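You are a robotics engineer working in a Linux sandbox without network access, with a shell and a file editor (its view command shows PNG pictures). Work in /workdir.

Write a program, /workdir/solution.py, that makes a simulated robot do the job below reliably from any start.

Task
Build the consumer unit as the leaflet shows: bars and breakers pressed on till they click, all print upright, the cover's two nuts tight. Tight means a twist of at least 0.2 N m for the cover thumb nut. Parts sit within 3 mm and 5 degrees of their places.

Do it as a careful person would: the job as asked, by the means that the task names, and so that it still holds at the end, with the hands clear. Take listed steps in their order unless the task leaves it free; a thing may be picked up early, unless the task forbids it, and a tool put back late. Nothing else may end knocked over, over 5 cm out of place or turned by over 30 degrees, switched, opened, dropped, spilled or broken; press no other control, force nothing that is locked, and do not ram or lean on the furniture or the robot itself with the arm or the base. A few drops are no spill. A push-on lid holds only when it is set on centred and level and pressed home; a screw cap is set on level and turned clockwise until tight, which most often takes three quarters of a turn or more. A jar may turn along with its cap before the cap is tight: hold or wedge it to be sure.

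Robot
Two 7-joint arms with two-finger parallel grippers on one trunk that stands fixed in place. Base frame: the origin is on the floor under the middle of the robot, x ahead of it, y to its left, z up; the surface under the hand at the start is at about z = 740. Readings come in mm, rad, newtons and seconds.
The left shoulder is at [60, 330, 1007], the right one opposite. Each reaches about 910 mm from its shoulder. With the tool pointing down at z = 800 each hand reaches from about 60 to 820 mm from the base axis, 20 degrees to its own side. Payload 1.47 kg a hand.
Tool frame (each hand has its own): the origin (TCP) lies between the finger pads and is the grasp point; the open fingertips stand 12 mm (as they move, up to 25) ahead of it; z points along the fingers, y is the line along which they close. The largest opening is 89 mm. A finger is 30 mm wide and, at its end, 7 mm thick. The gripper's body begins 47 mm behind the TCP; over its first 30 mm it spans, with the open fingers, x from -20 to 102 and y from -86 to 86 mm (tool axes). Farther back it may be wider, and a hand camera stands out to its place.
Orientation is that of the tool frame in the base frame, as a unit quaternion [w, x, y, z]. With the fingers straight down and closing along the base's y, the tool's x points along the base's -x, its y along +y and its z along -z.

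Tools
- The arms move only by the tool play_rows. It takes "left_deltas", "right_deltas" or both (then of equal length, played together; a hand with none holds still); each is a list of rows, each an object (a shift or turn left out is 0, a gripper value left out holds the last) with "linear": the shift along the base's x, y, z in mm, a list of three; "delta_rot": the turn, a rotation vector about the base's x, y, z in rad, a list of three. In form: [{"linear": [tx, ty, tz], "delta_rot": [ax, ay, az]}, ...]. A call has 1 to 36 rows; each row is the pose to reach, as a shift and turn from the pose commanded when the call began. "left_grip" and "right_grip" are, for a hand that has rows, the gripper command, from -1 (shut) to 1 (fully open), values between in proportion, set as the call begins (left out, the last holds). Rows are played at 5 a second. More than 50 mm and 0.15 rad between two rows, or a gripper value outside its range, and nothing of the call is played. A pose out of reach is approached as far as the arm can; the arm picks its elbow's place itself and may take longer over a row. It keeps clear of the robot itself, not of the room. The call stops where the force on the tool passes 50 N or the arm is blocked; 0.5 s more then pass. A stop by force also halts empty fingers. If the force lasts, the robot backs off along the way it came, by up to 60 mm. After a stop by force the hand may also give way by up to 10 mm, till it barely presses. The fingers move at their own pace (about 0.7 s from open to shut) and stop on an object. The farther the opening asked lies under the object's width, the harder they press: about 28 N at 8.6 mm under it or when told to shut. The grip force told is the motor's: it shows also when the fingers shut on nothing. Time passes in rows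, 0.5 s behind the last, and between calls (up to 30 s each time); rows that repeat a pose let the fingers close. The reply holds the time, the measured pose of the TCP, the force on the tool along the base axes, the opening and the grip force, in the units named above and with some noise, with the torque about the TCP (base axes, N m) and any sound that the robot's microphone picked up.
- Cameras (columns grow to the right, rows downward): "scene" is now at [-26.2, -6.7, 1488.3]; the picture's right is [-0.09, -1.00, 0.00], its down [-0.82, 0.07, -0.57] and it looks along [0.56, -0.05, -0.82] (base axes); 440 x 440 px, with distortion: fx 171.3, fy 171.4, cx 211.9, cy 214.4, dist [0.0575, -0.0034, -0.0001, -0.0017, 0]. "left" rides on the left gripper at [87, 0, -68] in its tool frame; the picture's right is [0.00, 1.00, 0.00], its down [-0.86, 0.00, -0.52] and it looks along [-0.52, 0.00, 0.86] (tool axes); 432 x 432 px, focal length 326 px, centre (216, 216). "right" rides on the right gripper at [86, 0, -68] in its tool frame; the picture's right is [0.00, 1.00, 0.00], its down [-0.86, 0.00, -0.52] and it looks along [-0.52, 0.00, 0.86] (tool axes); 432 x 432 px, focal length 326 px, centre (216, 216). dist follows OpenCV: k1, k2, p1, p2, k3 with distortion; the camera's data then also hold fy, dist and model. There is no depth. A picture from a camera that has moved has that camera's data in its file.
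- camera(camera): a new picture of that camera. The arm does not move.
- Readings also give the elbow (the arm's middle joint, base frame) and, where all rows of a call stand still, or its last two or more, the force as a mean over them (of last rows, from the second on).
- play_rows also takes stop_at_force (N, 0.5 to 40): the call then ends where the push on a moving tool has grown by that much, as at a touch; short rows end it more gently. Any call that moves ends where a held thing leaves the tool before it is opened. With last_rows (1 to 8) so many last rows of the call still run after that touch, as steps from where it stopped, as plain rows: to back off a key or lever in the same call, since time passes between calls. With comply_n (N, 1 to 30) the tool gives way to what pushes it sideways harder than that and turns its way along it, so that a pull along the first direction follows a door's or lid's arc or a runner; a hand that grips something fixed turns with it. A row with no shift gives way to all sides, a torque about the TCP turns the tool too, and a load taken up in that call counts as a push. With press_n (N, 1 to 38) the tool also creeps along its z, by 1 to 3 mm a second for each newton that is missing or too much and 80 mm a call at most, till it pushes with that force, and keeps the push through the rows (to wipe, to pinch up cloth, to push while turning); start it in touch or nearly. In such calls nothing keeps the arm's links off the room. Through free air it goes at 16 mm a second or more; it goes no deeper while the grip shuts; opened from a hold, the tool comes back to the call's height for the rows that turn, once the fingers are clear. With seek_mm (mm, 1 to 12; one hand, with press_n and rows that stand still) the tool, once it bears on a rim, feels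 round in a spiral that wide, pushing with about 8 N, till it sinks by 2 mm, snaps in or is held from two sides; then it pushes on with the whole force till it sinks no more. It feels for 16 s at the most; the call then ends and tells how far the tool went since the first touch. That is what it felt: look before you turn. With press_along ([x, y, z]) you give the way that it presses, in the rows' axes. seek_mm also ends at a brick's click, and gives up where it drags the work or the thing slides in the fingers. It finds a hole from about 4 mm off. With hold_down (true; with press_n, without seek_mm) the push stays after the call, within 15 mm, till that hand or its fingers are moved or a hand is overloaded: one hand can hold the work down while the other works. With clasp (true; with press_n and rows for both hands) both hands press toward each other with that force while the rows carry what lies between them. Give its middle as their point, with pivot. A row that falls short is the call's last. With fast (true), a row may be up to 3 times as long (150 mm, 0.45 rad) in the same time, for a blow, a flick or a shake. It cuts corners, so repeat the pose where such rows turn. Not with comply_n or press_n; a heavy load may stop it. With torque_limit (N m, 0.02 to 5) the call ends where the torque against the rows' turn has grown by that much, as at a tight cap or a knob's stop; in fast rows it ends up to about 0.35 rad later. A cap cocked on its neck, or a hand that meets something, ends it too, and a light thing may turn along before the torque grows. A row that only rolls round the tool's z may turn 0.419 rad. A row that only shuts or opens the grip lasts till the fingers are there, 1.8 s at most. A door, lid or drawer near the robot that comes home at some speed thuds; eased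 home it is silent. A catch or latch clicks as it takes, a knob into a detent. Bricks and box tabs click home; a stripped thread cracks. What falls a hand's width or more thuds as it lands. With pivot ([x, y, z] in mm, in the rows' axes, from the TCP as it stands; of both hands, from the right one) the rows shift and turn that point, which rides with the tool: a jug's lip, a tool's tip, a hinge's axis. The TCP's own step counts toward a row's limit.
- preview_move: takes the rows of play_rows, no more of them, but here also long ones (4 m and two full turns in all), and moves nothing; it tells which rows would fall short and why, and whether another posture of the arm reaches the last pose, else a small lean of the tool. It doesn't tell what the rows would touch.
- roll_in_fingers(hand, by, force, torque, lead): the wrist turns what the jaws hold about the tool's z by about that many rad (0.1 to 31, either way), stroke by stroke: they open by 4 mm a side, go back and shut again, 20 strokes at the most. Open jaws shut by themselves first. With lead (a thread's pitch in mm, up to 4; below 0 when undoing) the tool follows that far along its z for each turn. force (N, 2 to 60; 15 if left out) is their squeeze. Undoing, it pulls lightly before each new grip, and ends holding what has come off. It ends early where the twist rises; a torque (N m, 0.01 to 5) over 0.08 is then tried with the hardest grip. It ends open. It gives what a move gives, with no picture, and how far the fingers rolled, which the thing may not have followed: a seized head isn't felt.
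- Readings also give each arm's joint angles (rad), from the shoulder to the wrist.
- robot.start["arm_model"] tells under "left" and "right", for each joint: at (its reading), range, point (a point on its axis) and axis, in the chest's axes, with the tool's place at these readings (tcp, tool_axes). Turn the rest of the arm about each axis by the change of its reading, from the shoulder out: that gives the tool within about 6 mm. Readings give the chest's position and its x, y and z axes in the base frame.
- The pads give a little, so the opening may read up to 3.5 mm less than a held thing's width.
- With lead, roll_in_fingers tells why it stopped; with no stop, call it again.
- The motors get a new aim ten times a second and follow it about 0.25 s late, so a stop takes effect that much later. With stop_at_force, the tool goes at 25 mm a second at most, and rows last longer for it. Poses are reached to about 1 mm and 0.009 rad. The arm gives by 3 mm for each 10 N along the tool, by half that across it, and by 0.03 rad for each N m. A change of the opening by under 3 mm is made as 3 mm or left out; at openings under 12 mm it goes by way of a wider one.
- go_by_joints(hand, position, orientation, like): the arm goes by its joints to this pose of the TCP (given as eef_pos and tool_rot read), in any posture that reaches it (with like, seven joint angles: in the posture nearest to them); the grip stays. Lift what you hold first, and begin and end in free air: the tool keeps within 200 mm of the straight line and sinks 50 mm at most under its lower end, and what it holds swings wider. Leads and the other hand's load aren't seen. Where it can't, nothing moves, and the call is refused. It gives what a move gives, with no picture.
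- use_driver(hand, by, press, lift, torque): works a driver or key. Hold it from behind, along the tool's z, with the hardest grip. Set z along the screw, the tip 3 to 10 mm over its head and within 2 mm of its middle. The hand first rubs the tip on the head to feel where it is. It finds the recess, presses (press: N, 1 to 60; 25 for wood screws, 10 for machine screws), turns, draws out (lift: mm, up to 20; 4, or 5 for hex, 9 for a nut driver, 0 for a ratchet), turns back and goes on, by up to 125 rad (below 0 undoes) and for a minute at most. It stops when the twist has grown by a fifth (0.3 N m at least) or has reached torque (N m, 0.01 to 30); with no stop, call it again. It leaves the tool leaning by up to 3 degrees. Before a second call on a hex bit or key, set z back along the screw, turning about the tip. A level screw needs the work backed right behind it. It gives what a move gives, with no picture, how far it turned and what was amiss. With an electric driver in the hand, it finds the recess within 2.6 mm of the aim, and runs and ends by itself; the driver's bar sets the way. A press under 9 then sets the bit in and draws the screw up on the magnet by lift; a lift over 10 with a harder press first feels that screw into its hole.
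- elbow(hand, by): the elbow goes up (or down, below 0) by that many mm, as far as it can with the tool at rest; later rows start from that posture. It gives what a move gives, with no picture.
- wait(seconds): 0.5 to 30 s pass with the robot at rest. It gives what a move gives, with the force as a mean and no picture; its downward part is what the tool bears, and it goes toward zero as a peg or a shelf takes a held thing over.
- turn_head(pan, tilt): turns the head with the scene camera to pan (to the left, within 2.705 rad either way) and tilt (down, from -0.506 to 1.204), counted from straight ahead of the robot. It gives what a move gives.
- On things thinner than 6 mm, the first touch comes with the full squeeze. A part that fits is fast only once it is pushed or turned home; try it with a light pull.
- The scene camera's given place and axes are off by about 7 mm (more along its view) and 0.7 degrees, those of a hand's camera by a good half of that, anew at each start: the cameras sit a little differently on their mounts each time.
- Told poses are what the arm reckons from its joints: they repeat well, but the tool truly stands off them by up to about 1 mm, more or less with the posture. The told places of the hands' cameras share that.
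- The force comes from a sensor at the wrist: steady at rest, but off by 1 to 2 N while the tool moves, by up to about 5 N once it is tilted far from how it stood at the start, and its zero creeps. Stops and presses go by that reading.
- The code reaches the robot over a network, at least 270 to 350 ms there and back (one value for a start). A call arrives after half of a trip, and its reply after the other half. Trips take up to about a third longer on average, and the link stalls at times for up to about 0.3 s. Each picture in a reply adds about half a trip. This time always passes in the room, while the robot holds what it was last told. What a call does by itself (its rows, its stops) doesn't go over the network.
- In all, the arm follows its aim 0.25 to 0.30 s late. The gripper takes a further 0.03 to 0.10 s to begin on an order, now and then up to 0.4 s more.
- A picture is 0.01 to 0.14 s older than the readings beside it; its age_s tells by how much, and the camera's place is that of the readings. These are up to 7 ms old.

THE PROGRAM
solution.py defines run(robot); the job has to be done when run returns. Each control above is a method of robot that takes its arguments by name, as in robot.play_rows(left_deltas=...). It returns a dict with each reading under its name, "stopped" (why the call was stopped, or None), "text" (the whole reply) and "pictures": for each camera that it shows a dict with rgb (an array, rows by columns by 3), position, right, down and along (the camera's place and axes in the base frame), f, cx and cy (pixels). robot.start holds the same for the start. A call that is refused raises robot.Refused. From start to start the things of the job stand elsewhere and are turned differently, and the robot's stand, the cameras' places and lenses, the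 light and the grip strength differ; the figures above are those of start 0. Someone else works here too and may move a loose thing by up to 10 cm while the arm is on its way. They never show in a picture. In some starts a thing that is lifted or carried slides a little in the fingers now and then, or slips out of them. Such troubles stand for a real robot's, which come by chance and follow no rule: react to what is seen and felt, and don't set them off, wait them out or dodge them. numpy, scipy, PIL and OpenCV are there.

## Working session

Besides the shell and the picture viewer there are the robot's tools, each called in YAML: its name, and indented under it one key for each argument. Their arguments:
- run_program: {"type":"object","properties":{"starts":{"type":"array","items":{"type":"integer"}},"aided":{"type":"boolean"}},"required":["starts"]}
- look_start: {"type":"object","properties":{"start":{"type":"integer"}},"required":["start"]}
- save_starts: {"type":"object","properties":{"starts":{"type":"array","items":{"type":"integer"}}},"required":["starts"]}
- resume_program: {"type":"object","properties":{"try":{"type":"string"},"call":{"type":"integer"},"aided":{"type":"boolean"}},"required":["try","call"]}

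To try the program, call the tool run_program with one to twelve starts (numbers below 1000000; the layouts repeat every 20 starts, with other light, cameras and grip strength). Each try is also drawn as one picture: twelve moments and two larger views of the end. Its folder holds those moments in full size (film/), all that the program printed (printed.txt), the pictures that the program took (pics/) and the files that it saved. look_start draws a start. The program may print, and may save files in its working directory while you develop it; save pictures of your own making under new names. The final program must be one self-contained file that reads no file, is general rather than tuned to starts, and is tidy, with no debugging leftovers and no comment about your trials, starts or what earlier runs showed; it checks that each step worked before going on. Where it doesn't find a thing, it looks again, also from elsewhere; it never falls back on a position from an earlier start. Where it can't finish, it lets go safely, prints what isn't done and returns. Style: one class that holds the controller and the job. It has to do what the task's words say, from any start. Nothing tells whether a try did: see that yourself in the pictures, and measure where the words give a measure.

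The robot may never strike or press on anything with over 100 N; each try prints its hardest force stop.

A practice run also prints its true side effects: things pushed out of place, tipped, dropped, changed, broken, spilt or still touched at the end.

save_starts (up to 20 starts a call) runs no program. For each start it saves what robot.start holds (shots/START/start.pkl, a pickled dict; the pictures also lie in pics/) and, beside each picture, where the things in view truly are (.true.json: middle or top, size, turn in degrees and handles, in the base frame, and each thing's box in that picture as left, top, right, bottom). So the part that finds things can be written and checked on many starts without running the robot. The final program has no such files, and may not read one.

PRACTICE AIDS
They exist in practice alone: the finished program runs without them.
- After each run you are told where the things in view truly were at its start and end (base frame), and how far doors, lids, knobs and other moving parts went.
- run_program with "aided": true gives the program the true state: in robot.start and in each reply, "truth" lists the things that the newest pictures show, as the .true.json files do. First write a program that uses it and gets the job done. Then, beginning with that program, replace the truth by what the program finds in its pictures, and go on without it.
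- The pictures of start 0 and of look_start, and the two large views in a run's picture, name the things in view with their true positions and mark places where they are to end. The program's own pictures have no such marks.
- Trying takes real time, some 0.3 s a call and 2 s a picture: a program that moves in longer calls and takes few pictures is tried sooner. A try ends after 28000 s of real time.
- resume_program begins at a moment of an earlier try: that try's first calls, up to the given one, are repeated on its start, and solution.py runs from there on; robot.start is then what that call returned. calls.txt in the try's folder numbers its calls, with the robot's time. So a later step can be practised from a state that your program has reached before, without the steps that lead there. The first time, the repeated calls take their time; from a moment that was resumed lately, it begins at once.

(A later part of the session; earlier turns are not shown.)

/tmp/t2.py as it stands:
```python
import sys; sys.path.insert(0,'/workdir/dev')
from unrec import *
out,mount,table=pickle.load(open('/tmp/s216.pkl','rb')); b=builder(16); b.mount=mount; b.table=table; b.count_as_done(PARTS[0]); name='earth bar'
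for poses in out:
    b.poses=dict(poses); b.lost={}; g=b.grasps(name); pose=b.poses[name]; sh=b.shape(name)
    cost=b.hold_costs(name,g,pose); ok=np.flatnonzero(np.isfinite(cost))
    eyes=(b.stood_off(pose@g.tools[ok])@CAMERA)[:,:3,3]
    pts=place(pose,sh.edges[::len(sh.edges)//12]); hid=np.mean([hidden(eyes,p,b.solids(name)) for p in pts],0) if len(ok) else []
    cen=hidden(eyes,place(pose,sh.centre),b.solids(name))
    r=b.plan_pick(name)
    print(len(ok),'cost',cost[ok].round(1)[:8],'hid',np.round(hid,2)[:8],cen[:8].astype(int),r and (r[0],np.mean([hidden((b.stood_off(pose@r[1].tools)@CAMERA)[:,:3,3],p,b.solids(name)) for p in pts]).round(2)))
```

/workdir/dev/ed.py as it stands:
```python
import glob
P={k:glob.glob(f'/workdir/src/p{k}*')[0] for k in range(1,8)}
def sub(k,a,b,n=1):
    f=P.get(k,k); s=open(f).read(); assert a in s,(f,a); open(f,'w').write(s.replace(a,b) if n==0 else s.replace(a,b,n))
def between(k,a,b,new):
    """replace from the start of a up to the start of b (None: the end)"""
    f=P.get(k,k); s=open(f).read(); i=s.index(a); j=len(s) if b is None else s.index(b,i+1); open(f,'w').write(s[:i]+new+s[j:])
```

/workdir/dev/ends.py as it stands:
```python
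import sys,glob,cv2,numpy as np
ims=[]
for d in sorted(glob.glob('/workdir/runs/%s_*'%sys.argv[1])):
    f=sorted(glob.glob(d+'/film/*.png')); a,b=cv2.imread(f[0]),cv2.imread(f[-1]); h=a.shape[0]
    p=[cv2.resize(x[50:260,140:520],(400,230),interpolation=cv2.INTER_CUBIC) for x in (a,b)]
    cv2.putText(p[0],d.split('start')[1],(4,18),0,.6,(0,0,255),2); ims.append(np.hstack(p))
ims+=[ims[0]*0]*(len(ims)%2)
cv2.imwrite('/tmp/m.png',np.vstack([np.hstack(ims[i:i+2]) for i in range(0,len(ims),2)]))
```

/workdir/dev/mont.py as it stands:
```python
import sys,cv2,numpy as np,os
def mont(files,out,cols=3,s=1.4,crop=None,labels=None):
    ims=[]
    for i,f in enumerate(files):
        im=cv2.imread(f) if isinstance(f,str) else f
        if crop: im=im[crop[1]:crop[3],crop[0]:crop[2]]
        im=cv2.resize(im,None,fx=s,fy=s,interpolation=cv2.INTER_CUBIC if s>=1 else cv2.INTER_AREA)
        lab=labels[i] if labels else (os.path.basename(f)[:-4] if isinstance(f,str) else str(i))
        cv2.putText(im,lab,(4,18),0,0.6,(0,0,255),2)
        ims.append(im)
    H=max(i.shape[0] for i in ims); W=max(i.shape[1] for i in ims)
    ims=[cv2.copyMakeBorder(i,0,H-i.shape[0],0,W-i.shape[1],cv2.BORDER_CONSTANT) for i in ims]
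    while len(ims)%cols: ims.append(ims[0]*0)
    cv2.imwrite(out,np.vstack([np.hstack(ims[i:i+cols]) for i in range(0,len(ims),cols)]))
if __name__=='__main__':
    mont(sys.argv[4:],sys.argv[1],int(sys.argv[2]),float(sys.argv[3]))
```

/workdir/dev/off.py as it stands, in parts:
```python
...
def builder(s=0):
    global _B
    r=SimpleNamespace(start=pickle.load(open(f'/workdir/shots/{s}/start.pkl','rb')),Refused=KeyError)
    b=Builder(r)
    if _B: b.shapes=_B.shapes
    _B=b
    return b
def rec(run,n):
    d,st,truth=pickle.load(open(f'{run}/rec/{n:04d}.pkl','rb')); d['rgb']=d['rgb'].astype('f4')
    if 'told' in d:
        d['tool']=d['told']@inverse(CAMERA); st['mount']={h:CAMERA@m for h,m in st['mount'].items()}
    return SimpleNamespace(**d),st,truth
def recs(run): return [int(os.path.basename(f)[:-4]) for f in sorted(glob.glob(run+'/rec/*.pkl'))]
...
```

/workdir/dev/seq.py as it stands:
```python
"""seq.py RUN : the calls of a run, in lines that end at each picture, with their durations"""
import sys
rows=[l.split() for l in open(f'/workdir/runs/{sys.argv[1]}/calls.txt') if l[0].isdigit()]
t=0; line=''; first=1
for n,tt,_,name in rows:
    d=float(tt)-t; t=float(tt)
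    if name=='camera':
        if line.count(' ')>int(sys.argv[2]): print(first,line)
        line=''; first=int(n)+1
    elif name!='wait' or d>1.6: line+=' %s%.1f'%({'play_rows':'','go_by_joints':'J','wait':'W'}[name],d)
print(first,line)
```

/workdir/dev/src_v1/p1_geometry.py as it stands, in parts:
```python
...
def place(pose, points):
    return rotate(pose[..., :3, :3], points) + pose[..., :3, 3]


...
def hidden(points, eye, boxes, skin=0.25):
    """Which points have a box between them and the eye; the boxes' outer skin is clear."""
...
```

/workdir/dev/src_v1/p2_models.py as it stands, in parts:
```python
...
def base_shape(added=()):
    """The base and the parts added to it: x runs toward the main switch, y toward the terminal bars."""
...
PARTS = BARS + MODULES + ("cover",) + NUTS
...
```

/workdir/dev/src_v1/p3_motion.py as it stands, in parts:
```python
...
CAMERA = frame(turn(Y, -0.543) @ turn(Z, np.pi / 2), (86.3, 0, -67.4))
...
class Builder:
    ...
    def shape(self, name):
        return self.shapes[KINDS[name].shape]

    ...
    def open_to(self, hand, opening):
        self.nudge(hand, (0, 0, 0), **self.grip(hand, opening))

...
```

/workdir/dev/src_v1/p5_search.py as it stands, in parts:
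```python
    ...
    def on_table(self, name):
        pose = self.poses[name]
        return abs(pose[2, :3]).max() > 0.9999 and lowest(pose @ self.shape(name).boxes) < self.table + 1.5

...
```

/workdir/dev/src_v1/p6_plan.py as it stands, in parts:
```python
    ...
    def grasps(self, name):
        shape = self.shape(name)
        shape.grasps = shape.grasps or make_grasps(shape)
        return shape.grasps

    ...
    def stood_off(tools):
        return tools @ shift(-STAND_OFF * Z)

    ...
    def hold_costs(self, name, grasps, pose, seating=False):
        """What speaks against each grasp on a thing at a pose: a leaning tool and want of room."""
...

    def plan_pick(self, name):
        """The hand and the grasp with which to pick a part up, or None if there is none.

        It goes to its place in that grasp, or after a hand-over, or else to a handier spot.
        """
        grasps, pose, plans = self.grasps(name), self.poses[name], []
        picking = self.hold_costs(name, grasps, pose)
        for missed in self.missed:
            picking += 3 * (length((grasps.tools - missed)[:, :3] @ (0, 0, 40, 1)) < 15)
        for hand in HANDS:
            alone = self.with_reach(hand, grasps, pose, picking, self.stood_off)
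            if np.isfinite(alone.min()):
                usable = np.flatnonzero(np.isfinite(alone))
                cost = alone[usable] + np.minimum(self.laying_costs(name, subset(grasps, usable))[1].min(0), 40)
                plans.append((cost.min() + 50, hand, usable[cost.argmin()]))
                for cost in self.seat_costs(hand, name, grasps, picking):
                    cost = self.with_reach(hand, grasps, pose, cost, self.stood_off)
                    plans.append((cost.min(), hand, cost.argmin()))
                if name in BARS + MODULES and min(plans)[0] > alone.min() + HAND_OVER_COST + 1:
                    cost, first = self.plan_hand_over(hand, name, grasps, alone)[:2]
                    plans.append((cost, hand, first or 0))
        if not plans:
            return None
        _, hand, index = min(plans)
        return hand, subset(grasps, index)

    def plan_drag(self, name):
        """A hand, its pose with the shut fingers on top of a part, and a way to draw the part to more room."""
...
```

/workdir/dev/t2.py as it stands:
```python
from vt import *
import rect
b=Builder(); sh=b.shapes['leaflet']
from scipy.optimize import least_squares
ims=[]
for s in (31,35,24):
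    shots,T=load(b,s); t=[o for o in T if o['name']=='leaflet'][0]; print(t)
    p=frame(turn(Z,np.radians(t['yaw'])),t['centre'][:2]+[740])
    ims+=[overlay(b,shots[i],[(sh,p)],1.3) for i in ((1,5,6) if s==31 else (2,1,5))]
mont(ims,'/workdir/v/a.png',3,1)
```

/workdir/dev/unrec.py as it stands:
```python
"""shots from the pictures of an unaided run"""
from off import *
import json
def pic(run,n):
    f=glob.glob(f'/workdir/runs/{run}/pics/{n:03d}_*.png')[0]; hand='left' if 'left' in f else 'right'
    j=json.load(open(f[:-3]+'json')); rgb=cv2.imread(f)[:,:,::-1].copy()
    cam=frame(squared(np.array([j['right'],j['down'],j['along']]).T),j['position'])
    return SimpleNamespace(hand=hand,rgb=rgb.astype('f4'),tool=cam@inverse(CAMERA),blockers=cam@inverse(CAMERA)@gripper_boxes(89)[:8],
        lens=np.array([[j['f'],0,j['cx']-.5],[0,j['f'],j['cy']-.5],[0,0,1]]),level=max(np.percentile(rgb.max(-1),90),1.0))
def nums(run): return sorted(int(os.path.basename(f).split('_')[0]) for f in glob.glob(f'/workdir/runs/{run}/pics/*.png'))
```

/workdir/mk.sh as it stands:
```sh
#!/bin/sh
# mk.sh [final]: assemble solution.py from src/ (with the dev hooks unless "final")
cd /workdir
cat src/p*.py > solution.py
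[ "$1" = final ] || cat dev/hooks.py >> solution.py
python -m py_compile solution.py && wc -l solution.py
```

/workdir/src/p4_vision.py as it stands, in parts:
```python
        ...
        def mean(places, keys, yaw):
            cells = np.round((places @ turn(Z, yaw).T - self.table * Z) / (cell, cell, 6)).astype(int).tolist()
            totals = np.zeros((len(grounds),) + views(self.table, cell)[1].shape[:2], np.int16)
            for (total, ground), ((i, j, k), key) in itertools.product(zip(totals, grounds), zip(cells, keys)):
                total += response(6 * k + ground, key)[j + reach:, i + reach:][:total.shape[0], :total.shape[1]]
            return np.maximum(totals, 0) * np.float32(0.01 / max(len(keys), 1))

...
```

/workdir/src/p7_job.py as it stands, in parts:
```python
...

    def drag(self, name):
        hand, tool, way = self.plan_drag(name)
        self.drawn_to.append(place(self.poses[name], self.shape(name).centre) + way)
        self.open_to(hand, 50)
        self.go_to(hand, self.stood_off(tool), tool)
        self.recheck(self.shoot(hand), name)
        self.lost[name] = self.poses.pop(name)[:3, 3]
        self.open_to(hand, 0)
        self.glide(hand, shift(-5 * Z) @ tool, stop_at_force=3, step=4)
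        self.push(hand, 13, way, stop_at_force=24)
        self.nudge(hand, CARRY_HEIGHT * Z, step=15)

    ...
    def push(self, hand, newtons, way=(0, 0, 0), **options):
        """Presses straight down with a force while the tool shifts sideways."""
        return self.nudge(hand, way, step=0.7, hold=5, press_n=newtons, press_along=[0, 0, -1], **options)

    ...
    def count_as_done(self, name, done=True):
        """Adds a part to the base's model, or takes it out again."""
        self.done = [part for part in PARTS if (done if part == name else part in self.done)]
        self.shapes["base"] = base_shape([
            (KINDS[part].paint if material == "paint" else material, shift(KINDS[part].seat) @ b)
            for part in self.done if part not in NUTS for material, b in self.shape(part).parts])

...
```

```bash
cd /workdir && rm -rf dev/src_v2 && cp -r src dev/src_v2 && cd dev && python - <<'EOF'
from ed import *
sub(6,'''    def plan_pick(self, name):
''','''    def blind(self, name, grasps):
        """From which grasps' stand-offs other things hide most of a resting part."""
        pose, edges, solids = self.poses[name], self.shape(name).edges, self.solids(name)
        eyes = (self.stood_off(pose @ grasps.tools) @ CAMERA)[:, :3, 3]
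        return np.mean([hidden(eyes, point, solids) for point in place(pose, edges[::len(edges) // 12])], 0) > 0.5

    def plan_pick(self, name):
''')
sub(6,'''        picking = self.hold_costs(name, grasps, pose)
''','''        picking = self.hold_costs(name, grasps, pose) + 8 * self.blind(name, grasps)
''')
sub(7,'''    def drag(self, name):
        hand, tool, way = self.plan_drag(name)
''','''    def drag(self, name):
        """Draws a part aside under the shut fingers; lightly if it is not on the table, as it may be wedged."""
        hand, tool, way = self.plan_drag(name)
''')
sub(7,'''        self.lost[name] = self.poses.pop(name)[:3, 3]
        self.open_to(hand, 0)
''','''        newtons = 13 if self.on_table(name) else 5
        self.lost[name] = self.poses.pop(name)[:3, 3]
        self.open_to(hand, 0)
''')
sub(7,'self.push(hand, 13, way, stop_at_force=24)','self.push(hand, newtons, way, stop_at_force=newtons + 11)')
EOF
cd /workdir && python /tmp/t2.py | sed 's/.*\] //' | tr '\n' ' '; cat > /tmp/t3.py <<'EOF'
import sys; sys.path.insert(0,'/workdir/dev')
from off import *
for run in sorted(glob.glob('/workdir/runs/035_start*')):
    ns=recs(run); b=builder(); k=next(n for n in ns if rec(run,n)[1]['calibrated'] and not rec(run,n)[1]['lost']); _,st,_=rec(run,k); b.__dict__.update(st); b.shapes['base']=base_shape(); b.done=[]; b.held={}; b.missed=[]
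    res=[]
    for name in PARTS:
        if name not in b.poses: continue
        g=b.grasps(name); t=time.time(); bl=b.blind(name,g); t=time.time()-t; ok=np.isfinite(b.hold_costs(name,g,b.poses[name]))
        if (bl&ok).any():
            new=b.plan_pick(name); b.blind=lambda *a:0; old=b.plan_pick(name); del b.blind
            same=(new is None and old is None) or (new and old and new[0]==old[0] and np.allclose(new[1].tools,old[1].tools))
            res.append('%s %d/%d %s'%(name,(bl&ok).sum(),ok.sum(),'same' if same else 'CHANGED'))
        b.poses.pop(name); b.count_as_done(name)
    print(run[-3:],'%.2fs'%t,res,flush=True)
EOF
timeout 560 python /tmp/t3.py
```

```text
('right', np.float64(0.0)) None ('right', np.float64(0.0)) ('right', np.float64(0.0)) ('right', np.float64(0.08)) ('right', np.float64(0.0)) ('right', np.float64(0.0)) ('left', np.float64(0.0)) 182 0.01s []
183 0.02s []
184 0.01s []
185 0.01s []
186 0.00s ['light breaker 18/177 same']
187 0.01s []
188 0.01s []
189 0.00s []
190 0.00s []
191 0.01s []
192 0.02s []
193 0.01s []
```

```bash
cd /workdir && ./mk.sh final && awk 'length>120' solution.py | wc -l && python -c "import solution; print('ok')" && cp solution.py dev/final_v3.py && md5sum solution.py
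```

```text
2068 solution.py
0
ok
381eafa42f16c7ab489325709aa57029  solution.py
```

run_program:
  starts: [216,204]

```text
start 216: the program ran to its end; ended at 2304 s after 1159 calls; force stops 3, the hardest at 58 N; side effects: none; picture: runs/046_start216/film.png
truly, at the start (base frame, mm): consumer unit base middle [465.0, -200.0, 776.0], turned -90.0 degrees; consumer unit cover middle [470.0, -591.0, 750.0], turned 124.0 degrees; neutral terminal bar middle [285.0, -371.0, 747.0], turned -134.0 degrees; earth terminal bar middle [302.0, -111.0, 747.0], turned 60.0 degrees; insulated busbar middle [551.0, -21.0, 746.0], turned 180.0 degrees; main switch module middle [623.0, 152.0, 758.0], turned -37.0 degrees; earth leakage module middle [321.0, -222.0, 758.0], turned 85.0 degrees; hob breaker module middle [477.0, 236.0, 749.0], turned 143.0 degrees; oven breaker module middle [228.0, 69.0, 749.0], turned 146.0 degrees; socket breaker module middle [255.0, 229.0, 749.0], turned 5.0 degrees; fridge breaker module middle [392.0, 280.0, 775.0], turned 1.0 degrees; light breaker module middle [375.0, 52.0, 749.0], turned 82.0 degrees; cover thumb nut middle [627.0, -220.0, 748.0], turned 159.0 degrees; cover thumb nut middle [557.0, -400.0, 748.0], turned -54.0 degrees
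truly, at the end (base frame, mm): consumer unit base middle [464.0, -201.0, 776.0], turned -90.0 degrees; consumer unit cover middle [463.0, -201.0, 804.0], turned -90.0 degrees; main switch module middle [455.0, -264.0, 782.0], turned -90.0 degrees; earth leakage module middle [456.0, -228.0, 782.0], turned -90.0 degrees; hob breaker module middle [456.0, -201.0, 782.0], turned -90.0 degrees; oven breaker module middle [456.0, -183.0, 783.0], turned -90.0 degrees; socket breaker module middle [456.0, -165.0, 783.0], turned -90.0 degrees; fridge breaker module middle [456.0, -147.0, 783.0], turned -90.0 degrees; light breaker module middle [457.0, -129.0, 783.0], turned -90.0 degrees; cover thumb nut middle [463.0, -302.0, 805.0], turned 148.0 degrees; cover thumb nut middle [465.0, -100.0, 805.0], turned -25.0 degrees
The first nut is tight at 0.34 N m.
The second nut is tight at 0.36 N m.

start 204: the program ran to its end; ended at 2054 s after 1037 calls; force stops 0; side effects: none; picture: runs/046_start204/film.png
truly, at the start (base frame, mm): consumer unit base middle [452.0, -6.0, 776.0], turned -87.0 degrees; consumer unit cover middle [366.0, -365.0, 750.0], turned 27.0 degrees; neutral terminal bar middle [483.0, -178.0, 747.0], turned 161.0 degrees; earth terminal bar middle [250.0, 93.0, 747.0], turned -53.0 degrees; insulated busbar middle [323.0, 45.0, 753.0], turned -89.0 degrees; main switch module middle [272.0, 221.0, 758.0], turned 128.0 degrees; earth leakage module middle [613.0, -62.0, 758.0], turned 155.0 degrees; hob breaker module middle [433.0, 405.0, 749.0], turned -59.0 degrees; oven breaker module middle [613.0, 317.0, 749.0], turned 31.0 degrees; socket breaker module middle [387.0, 228.0, 749.0], turned 162.0 degrees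; fridge breaker module middle [317.0, 501.0, 749.0], turned 177.0 degrees; light breaker module middle [317.0, 376.0, 749.0], turned 96.0 degrees; cover thumb nut middle [312.0, -181.0, 748.0], turned 93.0 degrees; cover thumb nut middle [597.0, -273.0, 748.0], turned 162.0 degrees; leaflet middle [782.0, -37.0, 873.0], turned -91.0 degrees
truly, at the end (base frame, mm): consumer unit base middle [451.0, -6.0, 776.0], turned -87.0 degrees; consumer unit cover middle [451.0, -7.0, 804.0], turned -87.0 degrees; main switch module middle [447.0, -69.0, 782.0], turned -87.0 degrees; earth leakage module middle [445.0, -34.0, 783.0], turned -87.0 degrees; hob breaker module middle [444.0, -6.0, 782.0], turned -87.0 degrees; oven breaker module middle [442.0, 12.0, 782.0], turned -87.0 degrees; socket breaker module middle [441.0, 30.0, 783.0], turned -87.0 degrees; fridge breaker module middle [440.0, 48.0, 782.0], turned -87.0 degrees; light breaker module middle [439.0, 66.0, 783.0], turned -87.0 degrees; cover thumb nut middle [457.0, -107.0, 805.0], turned 141.0 degrees; cover thumb nut middle [446.0, 95.0, 805.0], turned -120.0 degrees
The first nut is tight at 0.32 N m.
The second nut is tight at 0.37 N m.
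```

```bash
cd /workdir && md5sum solution.py
```

```text
381eafa42f16c7ab489325709aa57029  solution.py
```

run_program:
  starts: [222,223,224,225,226,227,228,229,230,231,232,233]

```text
start 222: the program ran to its end; ended at 1999 s after 1031 calls; force stops 1, the hardest at 50 N; side effects: none; picture: runs/047_start222/film.png
truly, at the start (base frame, mm): consumer unit base middle [441.0, -100.0, 776.0], turned -91.0 degrees; consumer unit cover middle [364.0, -413.0, 750.0], turned -101.0 degrees; neutral terminal bar middle [288.0, -61.0, 747.0], turned 87.0 degrees; earth terminal bar middle [247.0, 51.0, 747.0], turned 129.0 degrees; insulated busbar middle [233.0, -123.0, 746.0], turned 95.0 degrees; main switch module middle [378.0, 103.0, 758.0], turned 102.0 degrees; earth leakage module middle [421.0, 350.0, 758.0], turned -159.0 degrees; hob breaker module middle [233.0, 230.0, 749.0], turned -135.0 degrees; oven breaker module middle [434.0, 228.0, 749.0], turned 128.0 degrees; socket breaker module middle [496.0, 106.0, 749.0], turned -29.0 degrees; fridge breaker module middle [560.0, 220.0, 749.0], turned -10.0 degrees; light breaker module middle [350.0, 231.0, 749.0], turned 63.0 degrees; cover thumb nut middle [541.0, -303.0, 748.0], turned 125.0 degrees; cover thumb nut middle [665.0, -326.0, 748.0], turned 133.0 degrees; leaflet middle [787.0, -47.0, 873.0], turned -98.0 degrees; tape measure middle [838.0, 408.0, 757.0], turned -120.0 degrees
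truly, at the end (base frame, mm): consumer unit base middle [441.0, -100.0, 776.0], turned -91.0 degrees; consumer unit cover middle [442.0, -101.0, 804.0], turned -91.0 degrees; main switch module middle [432.0, -164.0, 783.0], turned -91.0 degrees; earth leakage module middle [433.0, -127.0, 783.0], turned -92.0 degrees; hob breaker module middle [433.0, -100.0, 783.0], turned -91.0 degrees; oven breaker module middle [434.0, -82.0, 783.0], turned -91.0 degrees; socket breaker module middle [434.0, -64.0, 782.0], turned -91.0 degrees; fridge breaker module middle [435.0, -46.0, 782.0], turned -91.0 degrees; light breaker module middle [435.0, -28.0, 783.0], turned -91.0 degrees; cover thumb nut middle [439.0, -201.0, 805.0], turned 113.0 degrees; cover thumb nut middle [443.0, 1.0, 805.0], turned -154.0 degrees
The first nut is tight at 0.32 N m.
The second nut is tight at 0.39 N m.

start 223: the program ran to its end; ended at 1999 s after 1028 calls; force stops 0; side effects: none; picture: runs/047_start223/film.png
truly, at the start (base frame, mm): consumer unit base middle [515.0, -100.0, 776.0], turned -90.0 degrees; consumer unit cover middle [432.0, -394.0, 750.0], turned -177.0 degrees; neutral terminal bar middle [317.0, -172.0, 747.0], turned 60.0 degrees; earth terminal bar middle [306.0, 31.0, 747.0], turned 100.0 degrees; insulated busbar middle [383.0, -77.0, 746.0], turned 92.0 degrees; main switch module middle [521.0, 89.0, 758.0], turned -55.0 degrees; earth leakage module middle [418.0, 236.0, 758.0], turned -91.0 degrees; hob breaker module middle [449.0, 381.0, 749.0], turned 149.0 degrees; oven breaker module middle [627.0, 126.0, 749.0], turned 135.0 degrees; socket breaker module middle [391.0, 155.0, 749.0], turned -106.0 degrees;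 fridge breaker module middle [539.0, 252.0, 749.0], turned -15.0 degrees; light breaker module middle [343.0, 376.0, 749.0], turned -141.0 degrees; cover thumb nut middle [616.0, -406.0, 748.0], turned -32.0 degrees; cover thumb nut middle [666.0, -112.0, 748.0], turned 50.0 degrees
truly, at the end (base frame, mm): consumer unit base middle [516.0, -101.0, 776.0], turned -90.0 degrees; consumer unit cover middle [516.0, -100.0, 804.0], turned -90.0 degrees; main switch module middle [507.0, -164.0, 782.0], turned -90.0 degrees; earth leakage module middle [507.0, -128.0, 782.0], turned -91.0 degrees; hob breaker module middle [508.0, -101.0, 783.0], turned -90.0 degrees; oven breaker module middle [508.0, -83.0, 783.0], turned -90.0 degrees; socket breaker module middle [508.0, -65.0, 782.0], turned -90.0 degrees; fridge breaker module middle [508.0, -47.0, 782.0], turned -90.0 degrees; light breaker module middle [508.0, -29.0, 783.0], turned -90.0 degrees; cover thumb nut middle [516.0, 0.0, 805.0], turned -30.0 degrees; cover thumb nut middle [515.0, -202.0, 805.0], turned 107.0 degrees
The first nut is tight at 0.33 N m.
The second nut is tight at 0.42 N m.

start 224: the program ran to its end; ended at 1995 s after 1021 calls; force stops 1, the hardest at 50 N; side effects: none; picture: runs/047_start224/film.png
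truly, at the start (base frame, mm): consumer unit base middle [452.0, -6.0, 776.0], turned -87.0 degrees; consumer unit cover middle [366.0, -365.0, 750.0], turned 27.0 degrees; neutral terminal bar middle [483.0, -178.0, 747.0], turned 161.0 degrees; earth terminal bar middle [250.0, 93.0, 747.0], turned -53.0 degrees; insulated busbar middle [323.0, 45.0, 753.0], turned -89.0 degrees; main switch module middle [272.0, 221.0, 758.0], turned 128.0 degrees; earth leakage module middle [613.0, -62.0, 758.0], turned 155.0 degrees; hob breaker module middle [433.0, 405.0, 749.0], turned -59.0 degrees; oven breaker module middle [613.0, 317.0, 749.0], turned 31.0 degrees; socket breaker module middle [387.0, 228.0, 749.0], turned 162.0 degrees; fridge breaker module middle [317.0, 501.0, 749.0], turned 177.0 degrees; light breaker module middle [317.0, 376.0, 749.0], turned 96.0 degrees; cover thumb nut middle [312.0, -181.0, 748.0], turned 93.0 degrees; cover thumb nut middle [597.0, -273.0, 748.0], turned 162.0 degrees; leaflet middle [782.0, -37.0, 873.0], turned -91.0 degrees
truly, at the end (base frame, mm): consumer unit base middle [454.0, -7.0, 776.0], turned -87.0 degrees; consumer unit cover middle [454.0, -8.0, 804.0], turned -87.0 degrees; main switch module middle [450.0, -71.0, 782.0], turned -87.0 degrees; earth leakage module middle [448.0, -35.0, 782.0], turned -87.0 degrees; hob breaker module middle [446.0, -7.0, 782.0], turned -87.0 degrees; oven breaker module middle [445.0, 11.0, 783.0], turned -87.0 degrees; socket breaker module middle [445.0, 29.0, 783.0], turned -87.0 degrees; fridge breaker module middle [443.0, 47.0, 782.0], turned -87.0 degrees; light breaker module middle [443.0, 65.0, 783.0], turned -87.0 degrees; cover thumb nut middle [460.0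, -108.0, 805.0], turned 128.0 degrees; cover thumb nut middle [449.0, 94.0, 805.0], turned -112.0 degrees
The first nut is tight at 0.36 N m.
The second nut is tight at 0.35 N m.

start 225: the program ran to its end; ended at 2127 s after 1105 calls; force stops 3, the hardest at 50 N; side effects: none; picture: runs/047_start225/film.png
truly, at the start (base frame, mm): consumer unit base middle [556.0, -68.0, 776.0], turned -86.0 degrees; consumer unit cover middle [478.0, -458.0, 750.0], turned -8.0 degrees; neutral terminal bar middle [376.0, 94.0, 747.0], turned 75.0 degrees; earth terminal bar middle [396.0, -261.0, 747.0], turned -165.0 degrees; insulated busbar middle [382.0, -45.0, 753.0], turned -103.0 degrees; main switch module middle [475.0, 130.0, 758.0], turned -19.0 degrees; earth leakage module middle [713.0, 124.0, 758.0], turned -179.0 degrees; hob breaker module middle [408.0, 429.0, 749.0], turned 7.0 degrees; oven breaker module middle [340.0, 242.0, 749.0], turned -178.0 degrees; socket breaker module middle [638.0, 240.0, 749.0], turned -129.0 degrees; fridge breaker module middle [492.0, 281.0, 749.0], turned -173.0 degrees; light breaker module middle [612.0, 126.0, 749.0], turned -78.0 degrees; cover thumb nut middle [539.0, -282.0, 748.0], turned -135.0 degrees; cover thumb nut middle [700.0, -283.0, 748.0], turned -1.0 degrees
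truly, at the end (base frame, mm): consumer unit base middle [556.0, -68.0, 776.0], turned -86.0 degrees; consumer unit cover middle [555.0, -69.0, 804.0], turned -86.0 degrees; main switch module middle [552.0, -132.0, 782.0], turned -86.0 degrees; earth leakage module middle [550.0, -95.0, 783.0], turned -86.0 degrees; hob breaker module middle [548.0, -69.0, 783.0], turned -86.0 degrees; oven breaker module middle [547.0, -51.0, 783.0], turned -86.0 degrees; socket breaker module middle [546.0, -33.0, 782.0], turned -86.0 degrees; fridge breaker module middle [544.0, -15.0, 782.0], turned -86.0 degrees; light breaker module middle [543.0, 3.0, 783.0], turned -86.0 degrees; cover thumb nut middle [563.0, -169.0, 805.0], turned -142.0 degrees; cover thumb nut middle [549.0, 33.0, 805.0], turned -8.0 degrees
The first nut is tight at 0.39 N m.
The second nut is tight at 0.42 N m.

start 226: the program ran to its end; ended at 2066 s after 1029 calls; force stops 0; side effects: none; picture: runs/047_start226/film.png
truly, at the start (base frame, mm): consumer unit base middle [500.0, -24.0, 776.0], turned -87.0 degrees; consumer unit cover middle [502.0, -381.0, 750.0], turned -1.0 degrees; neutral terminal bar middle [350.0, -77.0, 747.0], turned 87.0 degrees; earth terminal bar middle [342.0, 77.0, 747.0], turned 62.0 degrees; insulated busbar middle [301.0, -163.0, 746.0], turned -87.0 degrees; main switch module middle [593.0, 196.0, 758.0], turned 69.0 degrees; earth leakage module middle [310.0, 229.0, 758.0], turned -32.0 degrees; hob breaker module middle [481.0, 263.0, 749.0], turned 180.0 degrees; oven breaker module middle [582.0, 336.0, 775.0], turned 57.0 degrees; socket breaker module middle [444.0, 422.0, 749.0], turned 98.0 degrees; fridge breaker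 module middle [450.0, 149.0, 749.0], turned 94.0 degrees; light breaker module middle [646.0, -94.0, 749.0], turned 178.0 degrees; cover thumb nut middle [703.0, -277.0, 748.0], turned -118.0 degrees; cover thumb nut middle [559.0, -235.0, 748.0], turned 131.0 degrees; leaflet middle [819.0, 3.0, 873.0], turned -95.0 degrees
truly, at the end (base frame, mm): consumer unit base middle [499.0, -24.0, 776.0], turned -87.0 degrees; consumer unit cover middle [499.0, -24.0, 804.0], turned -87.0 degrees; main switch module middle [494.0, -88.0, 782.0], turned -88.0 degrees; earth leakage module middle [492.0, -52.0, 783.0], turned -87.0 degrees; hob breaker module middle [491.0, -24.0, 783.0], turned -87.0 degrees; oven breaker module middle [491.0, -7.0, 783.0], turned -87.0 degrees; socket breaker module middle [490.0, 11.0, 782.0], turned -87.0 degrees; fridge breaker module middle [489.0, 29.0, 783.0], turned -87.0 degrees; light breaker module middle [488.0, 48.0, 783.0], turned -87.0 degrees; cover thumb nut middle [494.0, 77.0, 805.0], turned -127.0 degrees; cover thumb nut middle [504.0, -125.0, 805.0], turned 137.0 degrees
The first nut is tight at 0.35 N m.
The second nut is tight at 0.34 N m.

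start 227: the program ran to its end; ended at 4488 s after 1947 calls; force stops 1, the hardest at 50 N; side effects: none; picture: runs/047_start227/film.png
truly, at the start (base frame, mm): consumer unit base middle [497.0, -136.0, 776.0], turned 13.0 degrees; consumer unit cover middle [389.0, -435.0, 750.0], turned -90.0 degrees; neutral terminal bar middle [254.0, -230.0, 747.0], turned 83.0 degrees; earth terminal bar middle [272.0, -58.0, 747.0], turned -89.0 degrees; insulated busbar middle [315.0, -202.0, 753.0], turned -105.0 degrees; main switch module middle [361.0, 359.0, 758.0], turned 27.0 degrees; earth leakage module middle [540.0, 256.0, 758.0], turned -90.0 degrees; hob breaker module middle [237.0, 44.0, 749.0], turned -144.0 degrees; oven breaker module middle [556.0, 81.0, 749.0], turned -161.0 degrees; socket breaker module middle [308.0, 136.0, 749.0], turned -65.0 degrees; fridge breaker module middle [427.0, 158.0, 749.0], turned -74.0 degrees; light breaker module middle [301.0, 246.0, 749.0], turned 5.0 degrees; cover thumb nut middle [626.0, -332.0, 748.0], turned 160.0 degrees; cover thumb nut middle [578.0, -400.0, 748.0], turned -178.0 degrees; leaflet middle [786.0, -62.0, 873.0], turned -92.0 degrees
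truly, at the end (base frame, mm): consumer unit base middle [498.0, -139.0, 776.0], turned 14.0 degrees; consumer unit cover middle [499.0, -139.0, 804.0], turned 15.0 degrees; main switch module middle [561.0, -131.0, 782.0], turned 14.0 degrees; earth leakage module middle [527.0, -140.0, 782.0], turned 14.0 degrees; hob breaker module middle [500.0, -146.0, 782.0], turned 14.0 degrees; oven breaker module middle [482.0, -151.0, 782.0], turned 14.0 degrees; socket breaker module middle [465.0, -156.0, 782.0], turned 14.0 degrees; fridge breaker module middle [447.0, -160.0, 782.0], turned 14.0 degrees; light breaker module middle [430.0, -165.0, 782.0], turned 14.0 degrees; cover thumb nut middle [596.0, -114.0, 805.0], turned 156.0 degrees; cover thumb nut middle [400.0, -164.0, 805.0], turned -90.0 degrees
The first nut is tight at 0.40 N m.
Stopped at the second nut: it does not stand in its place. Not done: second nut.

start 228: the program ran to its end; ended at 1921 s after 985 calls; force stops 3, the hardest at 54 N; side effects: none; picture: runs/047_start228/film.png
truly, at the start (base frame, mm): consumer unit base middle [588.0, -51.0, 776.0], turned -19.0 degrees; consumer unit cover middle [460.0, -373.0, 750.0], turned -84.0 degrees; neutral terminal bar middle [351.0, -152.0, 747.0], turned -75.0 degrees; earth terminal bar middle [355.0, 10.0, 747.0], turned -137.0 degrees; insulated busbar middle [418.0, -50.0, 753.0], turned -90.0 degrees; main switch module middle [372.0, 113.0, 758.0], turned 109.0 degrees; earth leakage module middle [683.0, 165.0, 758.0], turned -72.0 degrees; hob breaker module middle [608.0, 346.0, 749.0], turned -141.0 degrees; oven breaker module middle [515.0, 216.0, 749.0], turned -155.0 degrees; socket breaker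 module middle [393.0, 214.0, 749.0], turned -93.0 degrees; fridge breaker module middle [562.0, 129.0, 749.0], turned -53.0 degrees; light breaker module middle [530.0, 468.0, 749.0], turned 34.0 degrees; cover thumb nut middle [616.0, -305.0, 748.0], turned -73.0 degrees; cover thumb nut middle [642.0, -232.0, 748.0], turned -177.0 degrees
truly, at the end (base frame, mm): consumer unit base middle [589.0, -51.0, 776.0], turned -19.0 degrees; consumer unit cover middle [589.0, -52.0, 804.0], turned -19.0 degrees; main switch module middle [646.0, -80.0, 782.0], turned -19.0 degrees; earth leakage module middle [612.0, -68.0, 782.0], turned -19.0 degrees; hob breaker module middle [586.0, -58.0, 782.0], turned -19.0 degrees; oven breaker module middle [569.0, -53.0, 782.0], turned -19.0 degrees; socket breaker module middle [552.0, -46.0, 782.0], turned -19.0 degrees; fridge breaker module middle [535.0, -40.0, 782.0], turned -19.0 degrees; light breaker module middle [518.0, -35.0, 783.0], turned -19.0 degrees; cover thumb nut middle [494.0, -18.0, 805.0], turned -61.0 degrees; cover thumb nut middle [684.0, -85.0, 805.0], turned -161.0 degrees
The first nut is tight at 0.36 N m.
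The second nut is tight at 0.34 N m.

start 229: the program ran to its end; ended at 1970 s after 1012 calls; force stops 0; side effects: none; picture: runs/047_start229/film.png
truly, at the start (base frame, mm): consumer unit base middle [498.0, -130.0, 776.0], turned -97.0 degrees; consumer unit cover middle [401.0, -481.0, 750.0], turned -160.0 degrees; neutral terminal bar middle [261.0, -269.0, 747.0], turned 68.0 degrees; earth terminal bar middle [340.0, 33.0, 747.0], turned -114.0 degrees; insulated busbar middle [529.0, 80.0, 746.0], turned 175.0 degrees; main switch module middle [457.0, 182.0, 758.0], turned -75.0 degrees; earth leakage module middle [591.0, 187.0, 758.0], turned 105.0 degrees; hob breaker module middle [261.0, 272.0, 749.0], turned -27.0 degrees; oven breaker module middle [310.0, 143.0, 749.0], turned -171.0 degrees; socket breaker module middle [559.0, 314.0, 749.0], turned 160.0 degrees; fridge breaker module middle [296.0, -69.0, 749.0], turned -83.0 degrees; light breaker module middle [378.0, 341.0, 749.0], turned -164.0 degrees; cover thumb nut middle [330.0, -258.0, 748.0], turned 53.0 degrees; cover thumb nut middle [670.0, -400.0, 748.0], turned -152.0 degrees; leaflet middle [755.0, -78.0, 873.0], turned -89.0 degrees
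truly, at the end (base frame, mm): consumer unit base middle [499.0, -131.0, 776.0], turned -97.0 degrees; consumer unit cover middle [499.0, -131.0, 804.0], turned -97.0 degrees; main switch module middle [483.0, -193.0, 782.0], turned -97.0 degrees; earth leakage module middle [488.0, -157.0, 782.0], turned -98.0 degrees; hob breaker module middle [491.0, -130.0, 782.0], turned -97.0 degrees; oven breaker module middle [494.0, -112.0, 782.0], turned -97.0 degrees; socket breaker module middle [496.0, -94.0, 782.0], turned -97.0 degrees; fridge breaker module middle [498.0, -76.0, 782.0], turned -97.0 degrees; light breaker module middle [500.0, -58.0, 782.0], turned -97.0 degrees; cover thumb nut middle [487.0, -231.0, 805.0], turned 82.0 degrees; cover thumb nut middle [511.0, -30.0, 805.0], turned -51.0 degrees
The first nut is tight at 0.33 N m.
The second nut is tight at 0.42 N m.

start 230: the program ran to its end; ended at 1924 s after 974 calls; force stops 1, the hardest at 57 N; side effects: none; picture: runs/047_start230/film.png
truly, at the start (base frame, mm): consumer unit base middle [453.0, -122.0, 776.0], turned -83.0 degrees; consumer unit cover middle [406.0, -458.0, 750.0], turned -63.0 degrees; neutral terminal bar middle [473.0, 70.0, 747.0], turned -111.0 degrees; earth terminal bar middle [266.0, 93.0, 747.0], turned -66.0 degrees; insulated busbar middle [292.0, -158.0, 753.0], turned -92.0 degrees; main switch module middle [469.0, 228.0, 758.0], turned -150.0 degrees; earth leakage module middle [568.0, 75.0, 758.0], turned 163.0 degrees; hob breaker module middle [223.0, 208.0, 749.0], turned -178.0 degrees; oven breaker module middle [375.0, 87.0, 749.0], turned 135.0 degrees; socket breaker module middle [326.0, 245.0, 775.0],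 turned -154.0 degrees; fridge breaker module middle [338.0, 354.0, 749.0], turned -67.0 degrees; light breaker module middle [614.0, 191.0, 749.0], turned 16.0 degrees; cover thumb nut middle [579.0, -309.0, 748.0], turned 6.0 degrees; cover thumb nut middle [714.0, -417.0, 748.0], turned 55.0 degrees; leaflet middle [786.0, -105.0, 873.0], turned -98.0 degrees
truly, at the end (base frame, mm): consumer unit base middle [452.0, -123.0, 776.0], turned -84.0 degrees; consumer unit cover middle [452.0, -124.0, 804.0], turned -84.0 degrees; main switch module middle [452.0, -187.0, 782.0], turned -84.0 degrees; earth leakage module middle [448.0, -152.0, 782.0], turned -84.0 degrees; hob breaker module middle [445.0, -124.0, 782.0], turned -84.0 degrees; oven breaker module middle [443.0, -106.0, 782.0], turned -84.0 degrees; socket breaker module middle [441.0, -88.0, 783.0], turned -84.0 degrees; fridge breaker module middle [439.0, -70.0, 782.0], turned -84.0 degrees; light breaker module middle [437.0, -52.0, 783.0], turned -84.0 degrees; cover thumb nut middle [464.0, -223.0, 805.0], turned 8.0 degrees; cover thumb nut middle [441.0, -23.0, 805.0], turned 54.0 degrees
The first nut is tight at 0.36 N m.
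The second nut is tight at 0.36 N m.

start 231: the program ran to its end; ended at 1840 s after 943 calls; force stops 2, the hardest at 50 N; side effects: none; picture: runs/047_start231/film.png
truly, at the start (base frame, mm): consumer unit base middle [552.0, -165.0, 776.0], turned -74.0 degrees; consumer unit cover middle [433.0, -463.0, 750.0], turned 80.0 degrees; neutral terminal bar middle [292.0, -191.0, 747.0], turned -105.0 degrees; earth terminal bar middle [319.0, -93.0, 753.0], turned -85.0 degrees; insulated busbar middle [352.0, -162.0, 753.0], turned -89.0 degrees; main switch module middle [354.0, 124.0, 758.0], turned 24.0 degrees; earth leakage module middle [547.0, 286.0, 758.0], turned 73.0 degrees; hob breaker module middle [521.0, 59.0, 749.0], turned 128.0 degrees; oven breaker module middle [333.0, -9.0, 749.0], turned 75.0 degrees; socket breaker module middle [282.0, 94.0, 749.0], turned -160.0 degrees; fridge breaker module middle [327.0, 332.0, 749.0], turned -163.0 degrees; light breaker module middle [665.0, 92.0, 749.0], turned -7.0 degrees; cover thumb nut middle [632.0, -357.0, 748.0], turned -154.0 degrees; cover thumb nut middle [363.0, -294.0, 748.0], turned -154.0 degrees
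truly, at the end (base frame, mm): consumer unit base middle [553.0, -165.0, 776.0], turned -74.0 degrees; consumer unit cover middle [553.0, -165.0, 804.0], turned -74.0 degrees; main switch module middle [562.0, -229.0, 783.0], turned -74.0 degrees; earth leakage module middle [553.0, -194.0, 782.0], turned -74.0 degrees; hob breaker module middle [546.0, -167.0, 782.0], turned -74.0 degrees; oven breaker module middle [540.0, -150.0, 783.0], turned -74.0 degrees; socket breaker module middle [536.0, -133.0, 783.0], turned -74.0 degrees; fridge breaker module middle [530.0, -116.0, 783.0], turned -74.0 degrees; light breaker module middle [525.0, -98.0, 783.0], turned -74.0 degrees; cover thumb nut middle [525.0, -68.0, 805.0], turned -150.0 degrees; cover thumb nut middle [580.0, -262.0, 805.0], turned -153.0 degrees
The first nut is tight at 0.36 N m.
The second nut is tight at 0.39 N m.

start 232: the program ran to its end; ended at 2101 s after 1095 calls; force stops 0; side effects: none; picture: runs/047_start232/film.png
truly, at the start (base frame, mm): consumer unit base middle [527.0, -177.0, 776.0], turned -88.0 degrees; consumer unit cover middle [427.0, -478.0, 750.0], turned -32.0 degrees; neutral terminal bar middle [317.0, -229.0, 747.0], turned 145.0 degrees; earth terminal bar middle [363.0, -53.0, 747.0], turned -138.0 degrees; insulated busbar middle [278.0, -20.0, 746.0], turned -88.0 degrees; main switch module middle [593.0, 304.0, 758.0], turned -160.0 degrees; earth leakage module middle [615.0, 23.0, 758.0], turned -7.0 degrees; hob breaker module middle [545.0, 148.0, 749.0], turned 84.0 degrees; oven breaker module middle [396.0, 98.0, 749.0], turned 61.0 degrees; socket breaker module middle [390.0, 358.0, 749.0], turned 148.0 degrees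; fridge breaker module middle [330.0, -138.0, 749.0], turned 82.0 degrees; light breaker module middle [363.0, 221.0, 749.0], turned -137.0 degrees; cover thumb nut middle [673.0, -320.0, 748.0], turned -92.0 degrees; cover thumb nut middle [633.0, -455.0, 748.0], turned -39.0 degrees; leaflet middle [823.0, -225.0, 873.0], turned -83.0 degrees
truly, at the end (base frame, mm): consumer unit base middle [527.0, -178.0, 776.0], turned -88.0 degrees; consumer unit cover middle [527.0, -178.0, 804.0], turned -88.0 degrees; main switch module middle [521.0, -242.0, 783.0], turned -88.0 degrees; earth leakage module middle [520.0, -205.0, 783.0], turned -88.0 degrees; hob breaker module middle [519.0, -178.0, 782.0], turned -88.0 degrees; oven breaker module middle [518.0, -160.0, 783.0], turned -88.0 degrees; socket breaker module middle [518.0, -142.0, 782.0], turned -88.0 degrees; fridge breaker module middle [517.0, -124.0, 782.0], turned -88.0 degrees; light breaker module middle [516.0, -106.0, 783.0], turned -88.0 degrees; cover thumb nut middle [531.0, -279.0, 805.0], turned -90.0 degrees; cover thumb nut middle [522.0, -77.0, 805.0], turned -37.0 degrees
The first nut is tight at 0.32 N m.
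The second nut is tight at 0.32 N m.

start 233: the program ran to its end; ended at 1975 s after 1031 calls; force stops 0; side effects: none; picture: runs/047_start233/film.png
truly, at the start (base frame, mm): consumer unit base middle [695.0, -109.0, 776.0], turned 98.0 degrees; consumer unit cover middle [571.0, -390.0, 750.0], turned -83.0 degrees; neutral terminal bar middle [510.0, -163.0, 747.0], turned 62.0 degrees; earth terminal bar middle [482.0, 250.0, 747.0], turned -164.0 degrees; insulated busbar middle [683.0, 194.0, 746.0], turned -156.0 degrees; main switch module middle [752.0, 94.0, 758.0], turned 87.0 degrees; earth leakage module middle [613.0, 85.0, 758.0], turned -80.0 degrees; hob breaker module middle [449.0, 28.0, 749.0], turned 158.0 degrees; oven breaker module middle [832.0, 215.0, 749.0], turned -102.0 degrees; socket breaker module middle [570.0, 447.0, 749.0], turned -60.0 degrees; fridge breaker module middle [470.0, 141.0, 749.0], turned -87.0 degrees; light breaker module middle [565.0, 373.0, 749.0], turned -60.0 degrees; cover thumb nut middle [841.0, -293.0, 748.0], turned -69.0 degrees
truly, at the end (base frame, mm): consumer unit base middle [696.0, -109.0, 776.0], turned 98.0 degrees; consumer unit cover middle [696.0, -108.0, 804.0], turned 99.0 degrees; main switch module middle [694.0, -45.0, 782.0], turned 98.0 degrees; earth leakage module middle [699.0, -81.0, 782.0], turned 98.0 degrees; hob breaker module middle [704.0, -108.0, 782.0], turned 98.0 degrees; oven breaker module middle [706.0, -126.0, 783.0], turned 98.0 degrees; socket breaker module middle [709.0, -143.0, 782.0], turned 98.0 degrees; fridge breaker module middle [711.0, -161.0, 783.0], turned 98.0 degrees; light breaker module middle [714.0, -179.0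, 782.0], turned 98.0 degrees
The first nut is tight at 0.32 N m.
The second nut is tight at 0.32 N m.
```

```bash
cd /workdir && md5sum solution.py && python dev/ends.py 047 && python dev/seq.py 047_start227 7 | awk '$1>800' | cut -c1-330
```

```text
381eafa42f16c7ab489325709aa57029  solution.py
813  2.2 1.3 1.3 1.4 1.3 3.0 2.3 2.1 1.3 1.5
843  1.9 1.3 1.3 1.3 1.3 2.2 2.1 2.1 1.7 1.6 J1.2 1.1
857  1.7 3.0 1.9 3.7 2.5 3.7 2.5 3.7 2.8 3.7 2.6 3.7 2.6 3.7 2.5 3.7 2.5 3.7 2.9 3.7 3.0 3.8 2.6 3.7 2.6 3.8 2.7 3.7 2.5 3.7 3.0 3.7 3.0 3.7 2.6 3.7 2.5 3.7 2.6 3.7 2.6 3.7 2.6 3.7 2.5 3.7 2.9 3.7 2.5 4.1 2.6 3.7 2.7 3.8 2.5 3.8 2.4 3.1 2.3 2.7 2.1 2.1 2.1 2.7 1.3 1.5 3.0 1.5 4.7 J1.6
989  2.0 1.3 1.4 1.3 1.2 1.5 2.1 8.0 2.1 8.1 2.2 2.1 1.3 1.6 J2.4 1.1
1007  3.4 1.9 3.9 2.5 3.8 2.5 3.7 2.5 3.7 2.5 3.9 2.5 3.7 2.6 3.7 2.9 3.7 2.5 3.7 2.5 3.7 2.7 3.7 2.5 3.7 2.5 3.8 2.5 3.8 2.5 3.7 2.7 3.8 2.5 3.8 2.5 3.7 2.5 3.7 2.7 3.9 2.6 3.8 2.3 3.7 2.3 3.7 2.8 3.7 2.6 3.7 2.5 3.6 2.6 3.7 2.5 3.7 2.6 3.7 2.5 3.7 3.0 3.7 2.5 3.7 2.5 3.7 2.5 3.7 2.5 4.0 2.5 3.9 2.5 3.7 2.6 3.7 2.6 3.7 2.5 3.7 
1134  1.5 2.9 1.8 3.8 2.5 3.7 2.7 3.7 3.3 3.7 2.5 3.7 3.4 3.7 2.9 3.7 3.3 3.9 2.6 3.8 2.7 3.8 2.6 3.8 2.5 3.7 2.7 3.7 2.6 3.7 2.6 3.7 2.6 3.7 2.6 3.7 2.4 3.8 2.5 3.7 2.6 3.8 2.3 3.7 2.6 3.7 2.5 3.8 2.5 3.7 2.5 3.7 2.5 3.7 2.6 3.9 2.5 3.8 2.6 3.7 2.6 3.7 2.6 3.7 2.5 3.7 2.5 3.7 2.5 3.7 2.5 3.7 2.6 3.9 2.6 3.7 2.5 4.0 2.4 3.8 2.7 
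1235  3.2 1.9 3.7 2.5 3.7 2.5 3.8 2.5 3.7 2.6 3.7 2.6 3.7 2.5 3.8 2.6 3.7 2.5 3.7 2.5 3.8 2.5 3.7 2.5 3.8 2.5 3.7 2.7 3.8 2.6 3.7 2.9 4.1 2.5 3.7 2.5 3.7 2.5 3.7 2.5 3.8 2.6 3.7 2.5 3.7 2.5 3.7 2.9 3.8 2.5 3.9 2.5 3.7 2.5 3.7 2.5 3.7 2.7 3.7 2.7 3.7 2.7 3.8 2.6 3.7 2.5 3.8 2.6 3.7 2.5 3.7 2.9 3.7 2.5 4.2 2.5 3.7 2.7 3.7 2.7 3.7 
1335  3.4 1.9 3.7 2.3 3.8 2.6 3.7 2.7 3.7 3.3 3.7 2.5 3.7 3.0 3.7 2.6 3.7 2.5 3.7 2.5 3.8 2.6 3.8 2.5 3.9 2.5 3.7 2.6 3.7 2.5 3.7 2.8 3.7 2.6 3.7 2.5 3.7 2.5 3.8 2.6 3.7 2.5 3.7 2.6 3.6 2.6 3.7 2.5 3.7 2.6 3.7 2.4 3.9 2.9 3.7 2.6 3.7 2.5 3.8 2.9 3.8 2.5 3.7 2.5 3.7 2.7 3.7 2.6 3.7 2.5 3.7 2.6 3.7 2.3 3.7 2.6 3.7 2.6 3.8 2.4 3.7 
1616  1.6 2.9 1.9 3.7 2.6 3.7 2.6 3.7 2.3 3.8 2.5 3.8 2.5 3.7 2.9 3.7 2.6 3.7 2.9 3.7 2.4 3.8 3.0 3.7 3.2 3.7 2.5 3.7 2.5 3.7 2.6 3.7 2.6 3.8 2.5 3.7 2.7 3.7 2.7 3.8 2.5 3.8 2.6 3.8 2.5 3.7 2.3 3.9 2.5 3.7 2.7 3.7 2.9 3.7 2.6 3.7 2.5 3.8 2.5 3.7 2.6 3.8 2.6 3.7 2.5 3.8 2.5 3.8 2.6 3.7 2.5 3.7 2.5 3.6 2.5 3.8 2.5 3.7 2.4 3.8 2.6 
1717  3.1 1.9 3.7 2.5 3.7 2.5 3.8 2.5 3.7 2.5 3.7 2.6 3.7 2.7 3.8 2.5 3.9 2.6 3.8 2.5 3.7 2.5 3.7 2.5 3.7 2.9 3.7 2.5 3.7 2.6 3.7 2.5 3.7 2.5 4.1 2.5 3.7 2.5 3.7 2.8 3.7 2.5 3.7 2.7 3.7 2.7 3.7 2.6 3.7 2.5 3.7 2.8 3.7 2.9 3.7 2.4 3.7 2.5 3.7 2.7 3.7 2.7 3.7 2.5 3.7 2.9 3.7 2.3 4.0 2.3 3.7 2.6 3.7 2.3 3.7 2.6 3.7 2.5 3.7 2.5 3.7 
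1817  3.3 1.9 4.1 2.6 3.7 2.6 3.7 2.5 3.7 2.5 3.7 2.6 3.7 2.6 3.6 2.5 3.7 2.5 3.7 2.6 3.7 2.6 3.8 2.6 3.7 2.6 3.6 2.7 3.7 2.5 3.7 2.6 3.7 2.6 3.7 2.3 3.7 2.5 3.8 2.5 3.8 2.6 3.7 2.6 3.9 2.5 3.7 2.5 3.7 2.5 3.8 2.5 3.7 2.6 3.7 3.0 3.8 2.5 3.7 2.5 3.7 2.5 3.9 2.5 3.7 2.5 3.7 2.5 3.7 2.5 3.7 2.6 3.7 2.6 3.7 2.5 3.7 2.7 3.7 2.6 3.7 
1945  J3.3 J2.2
```

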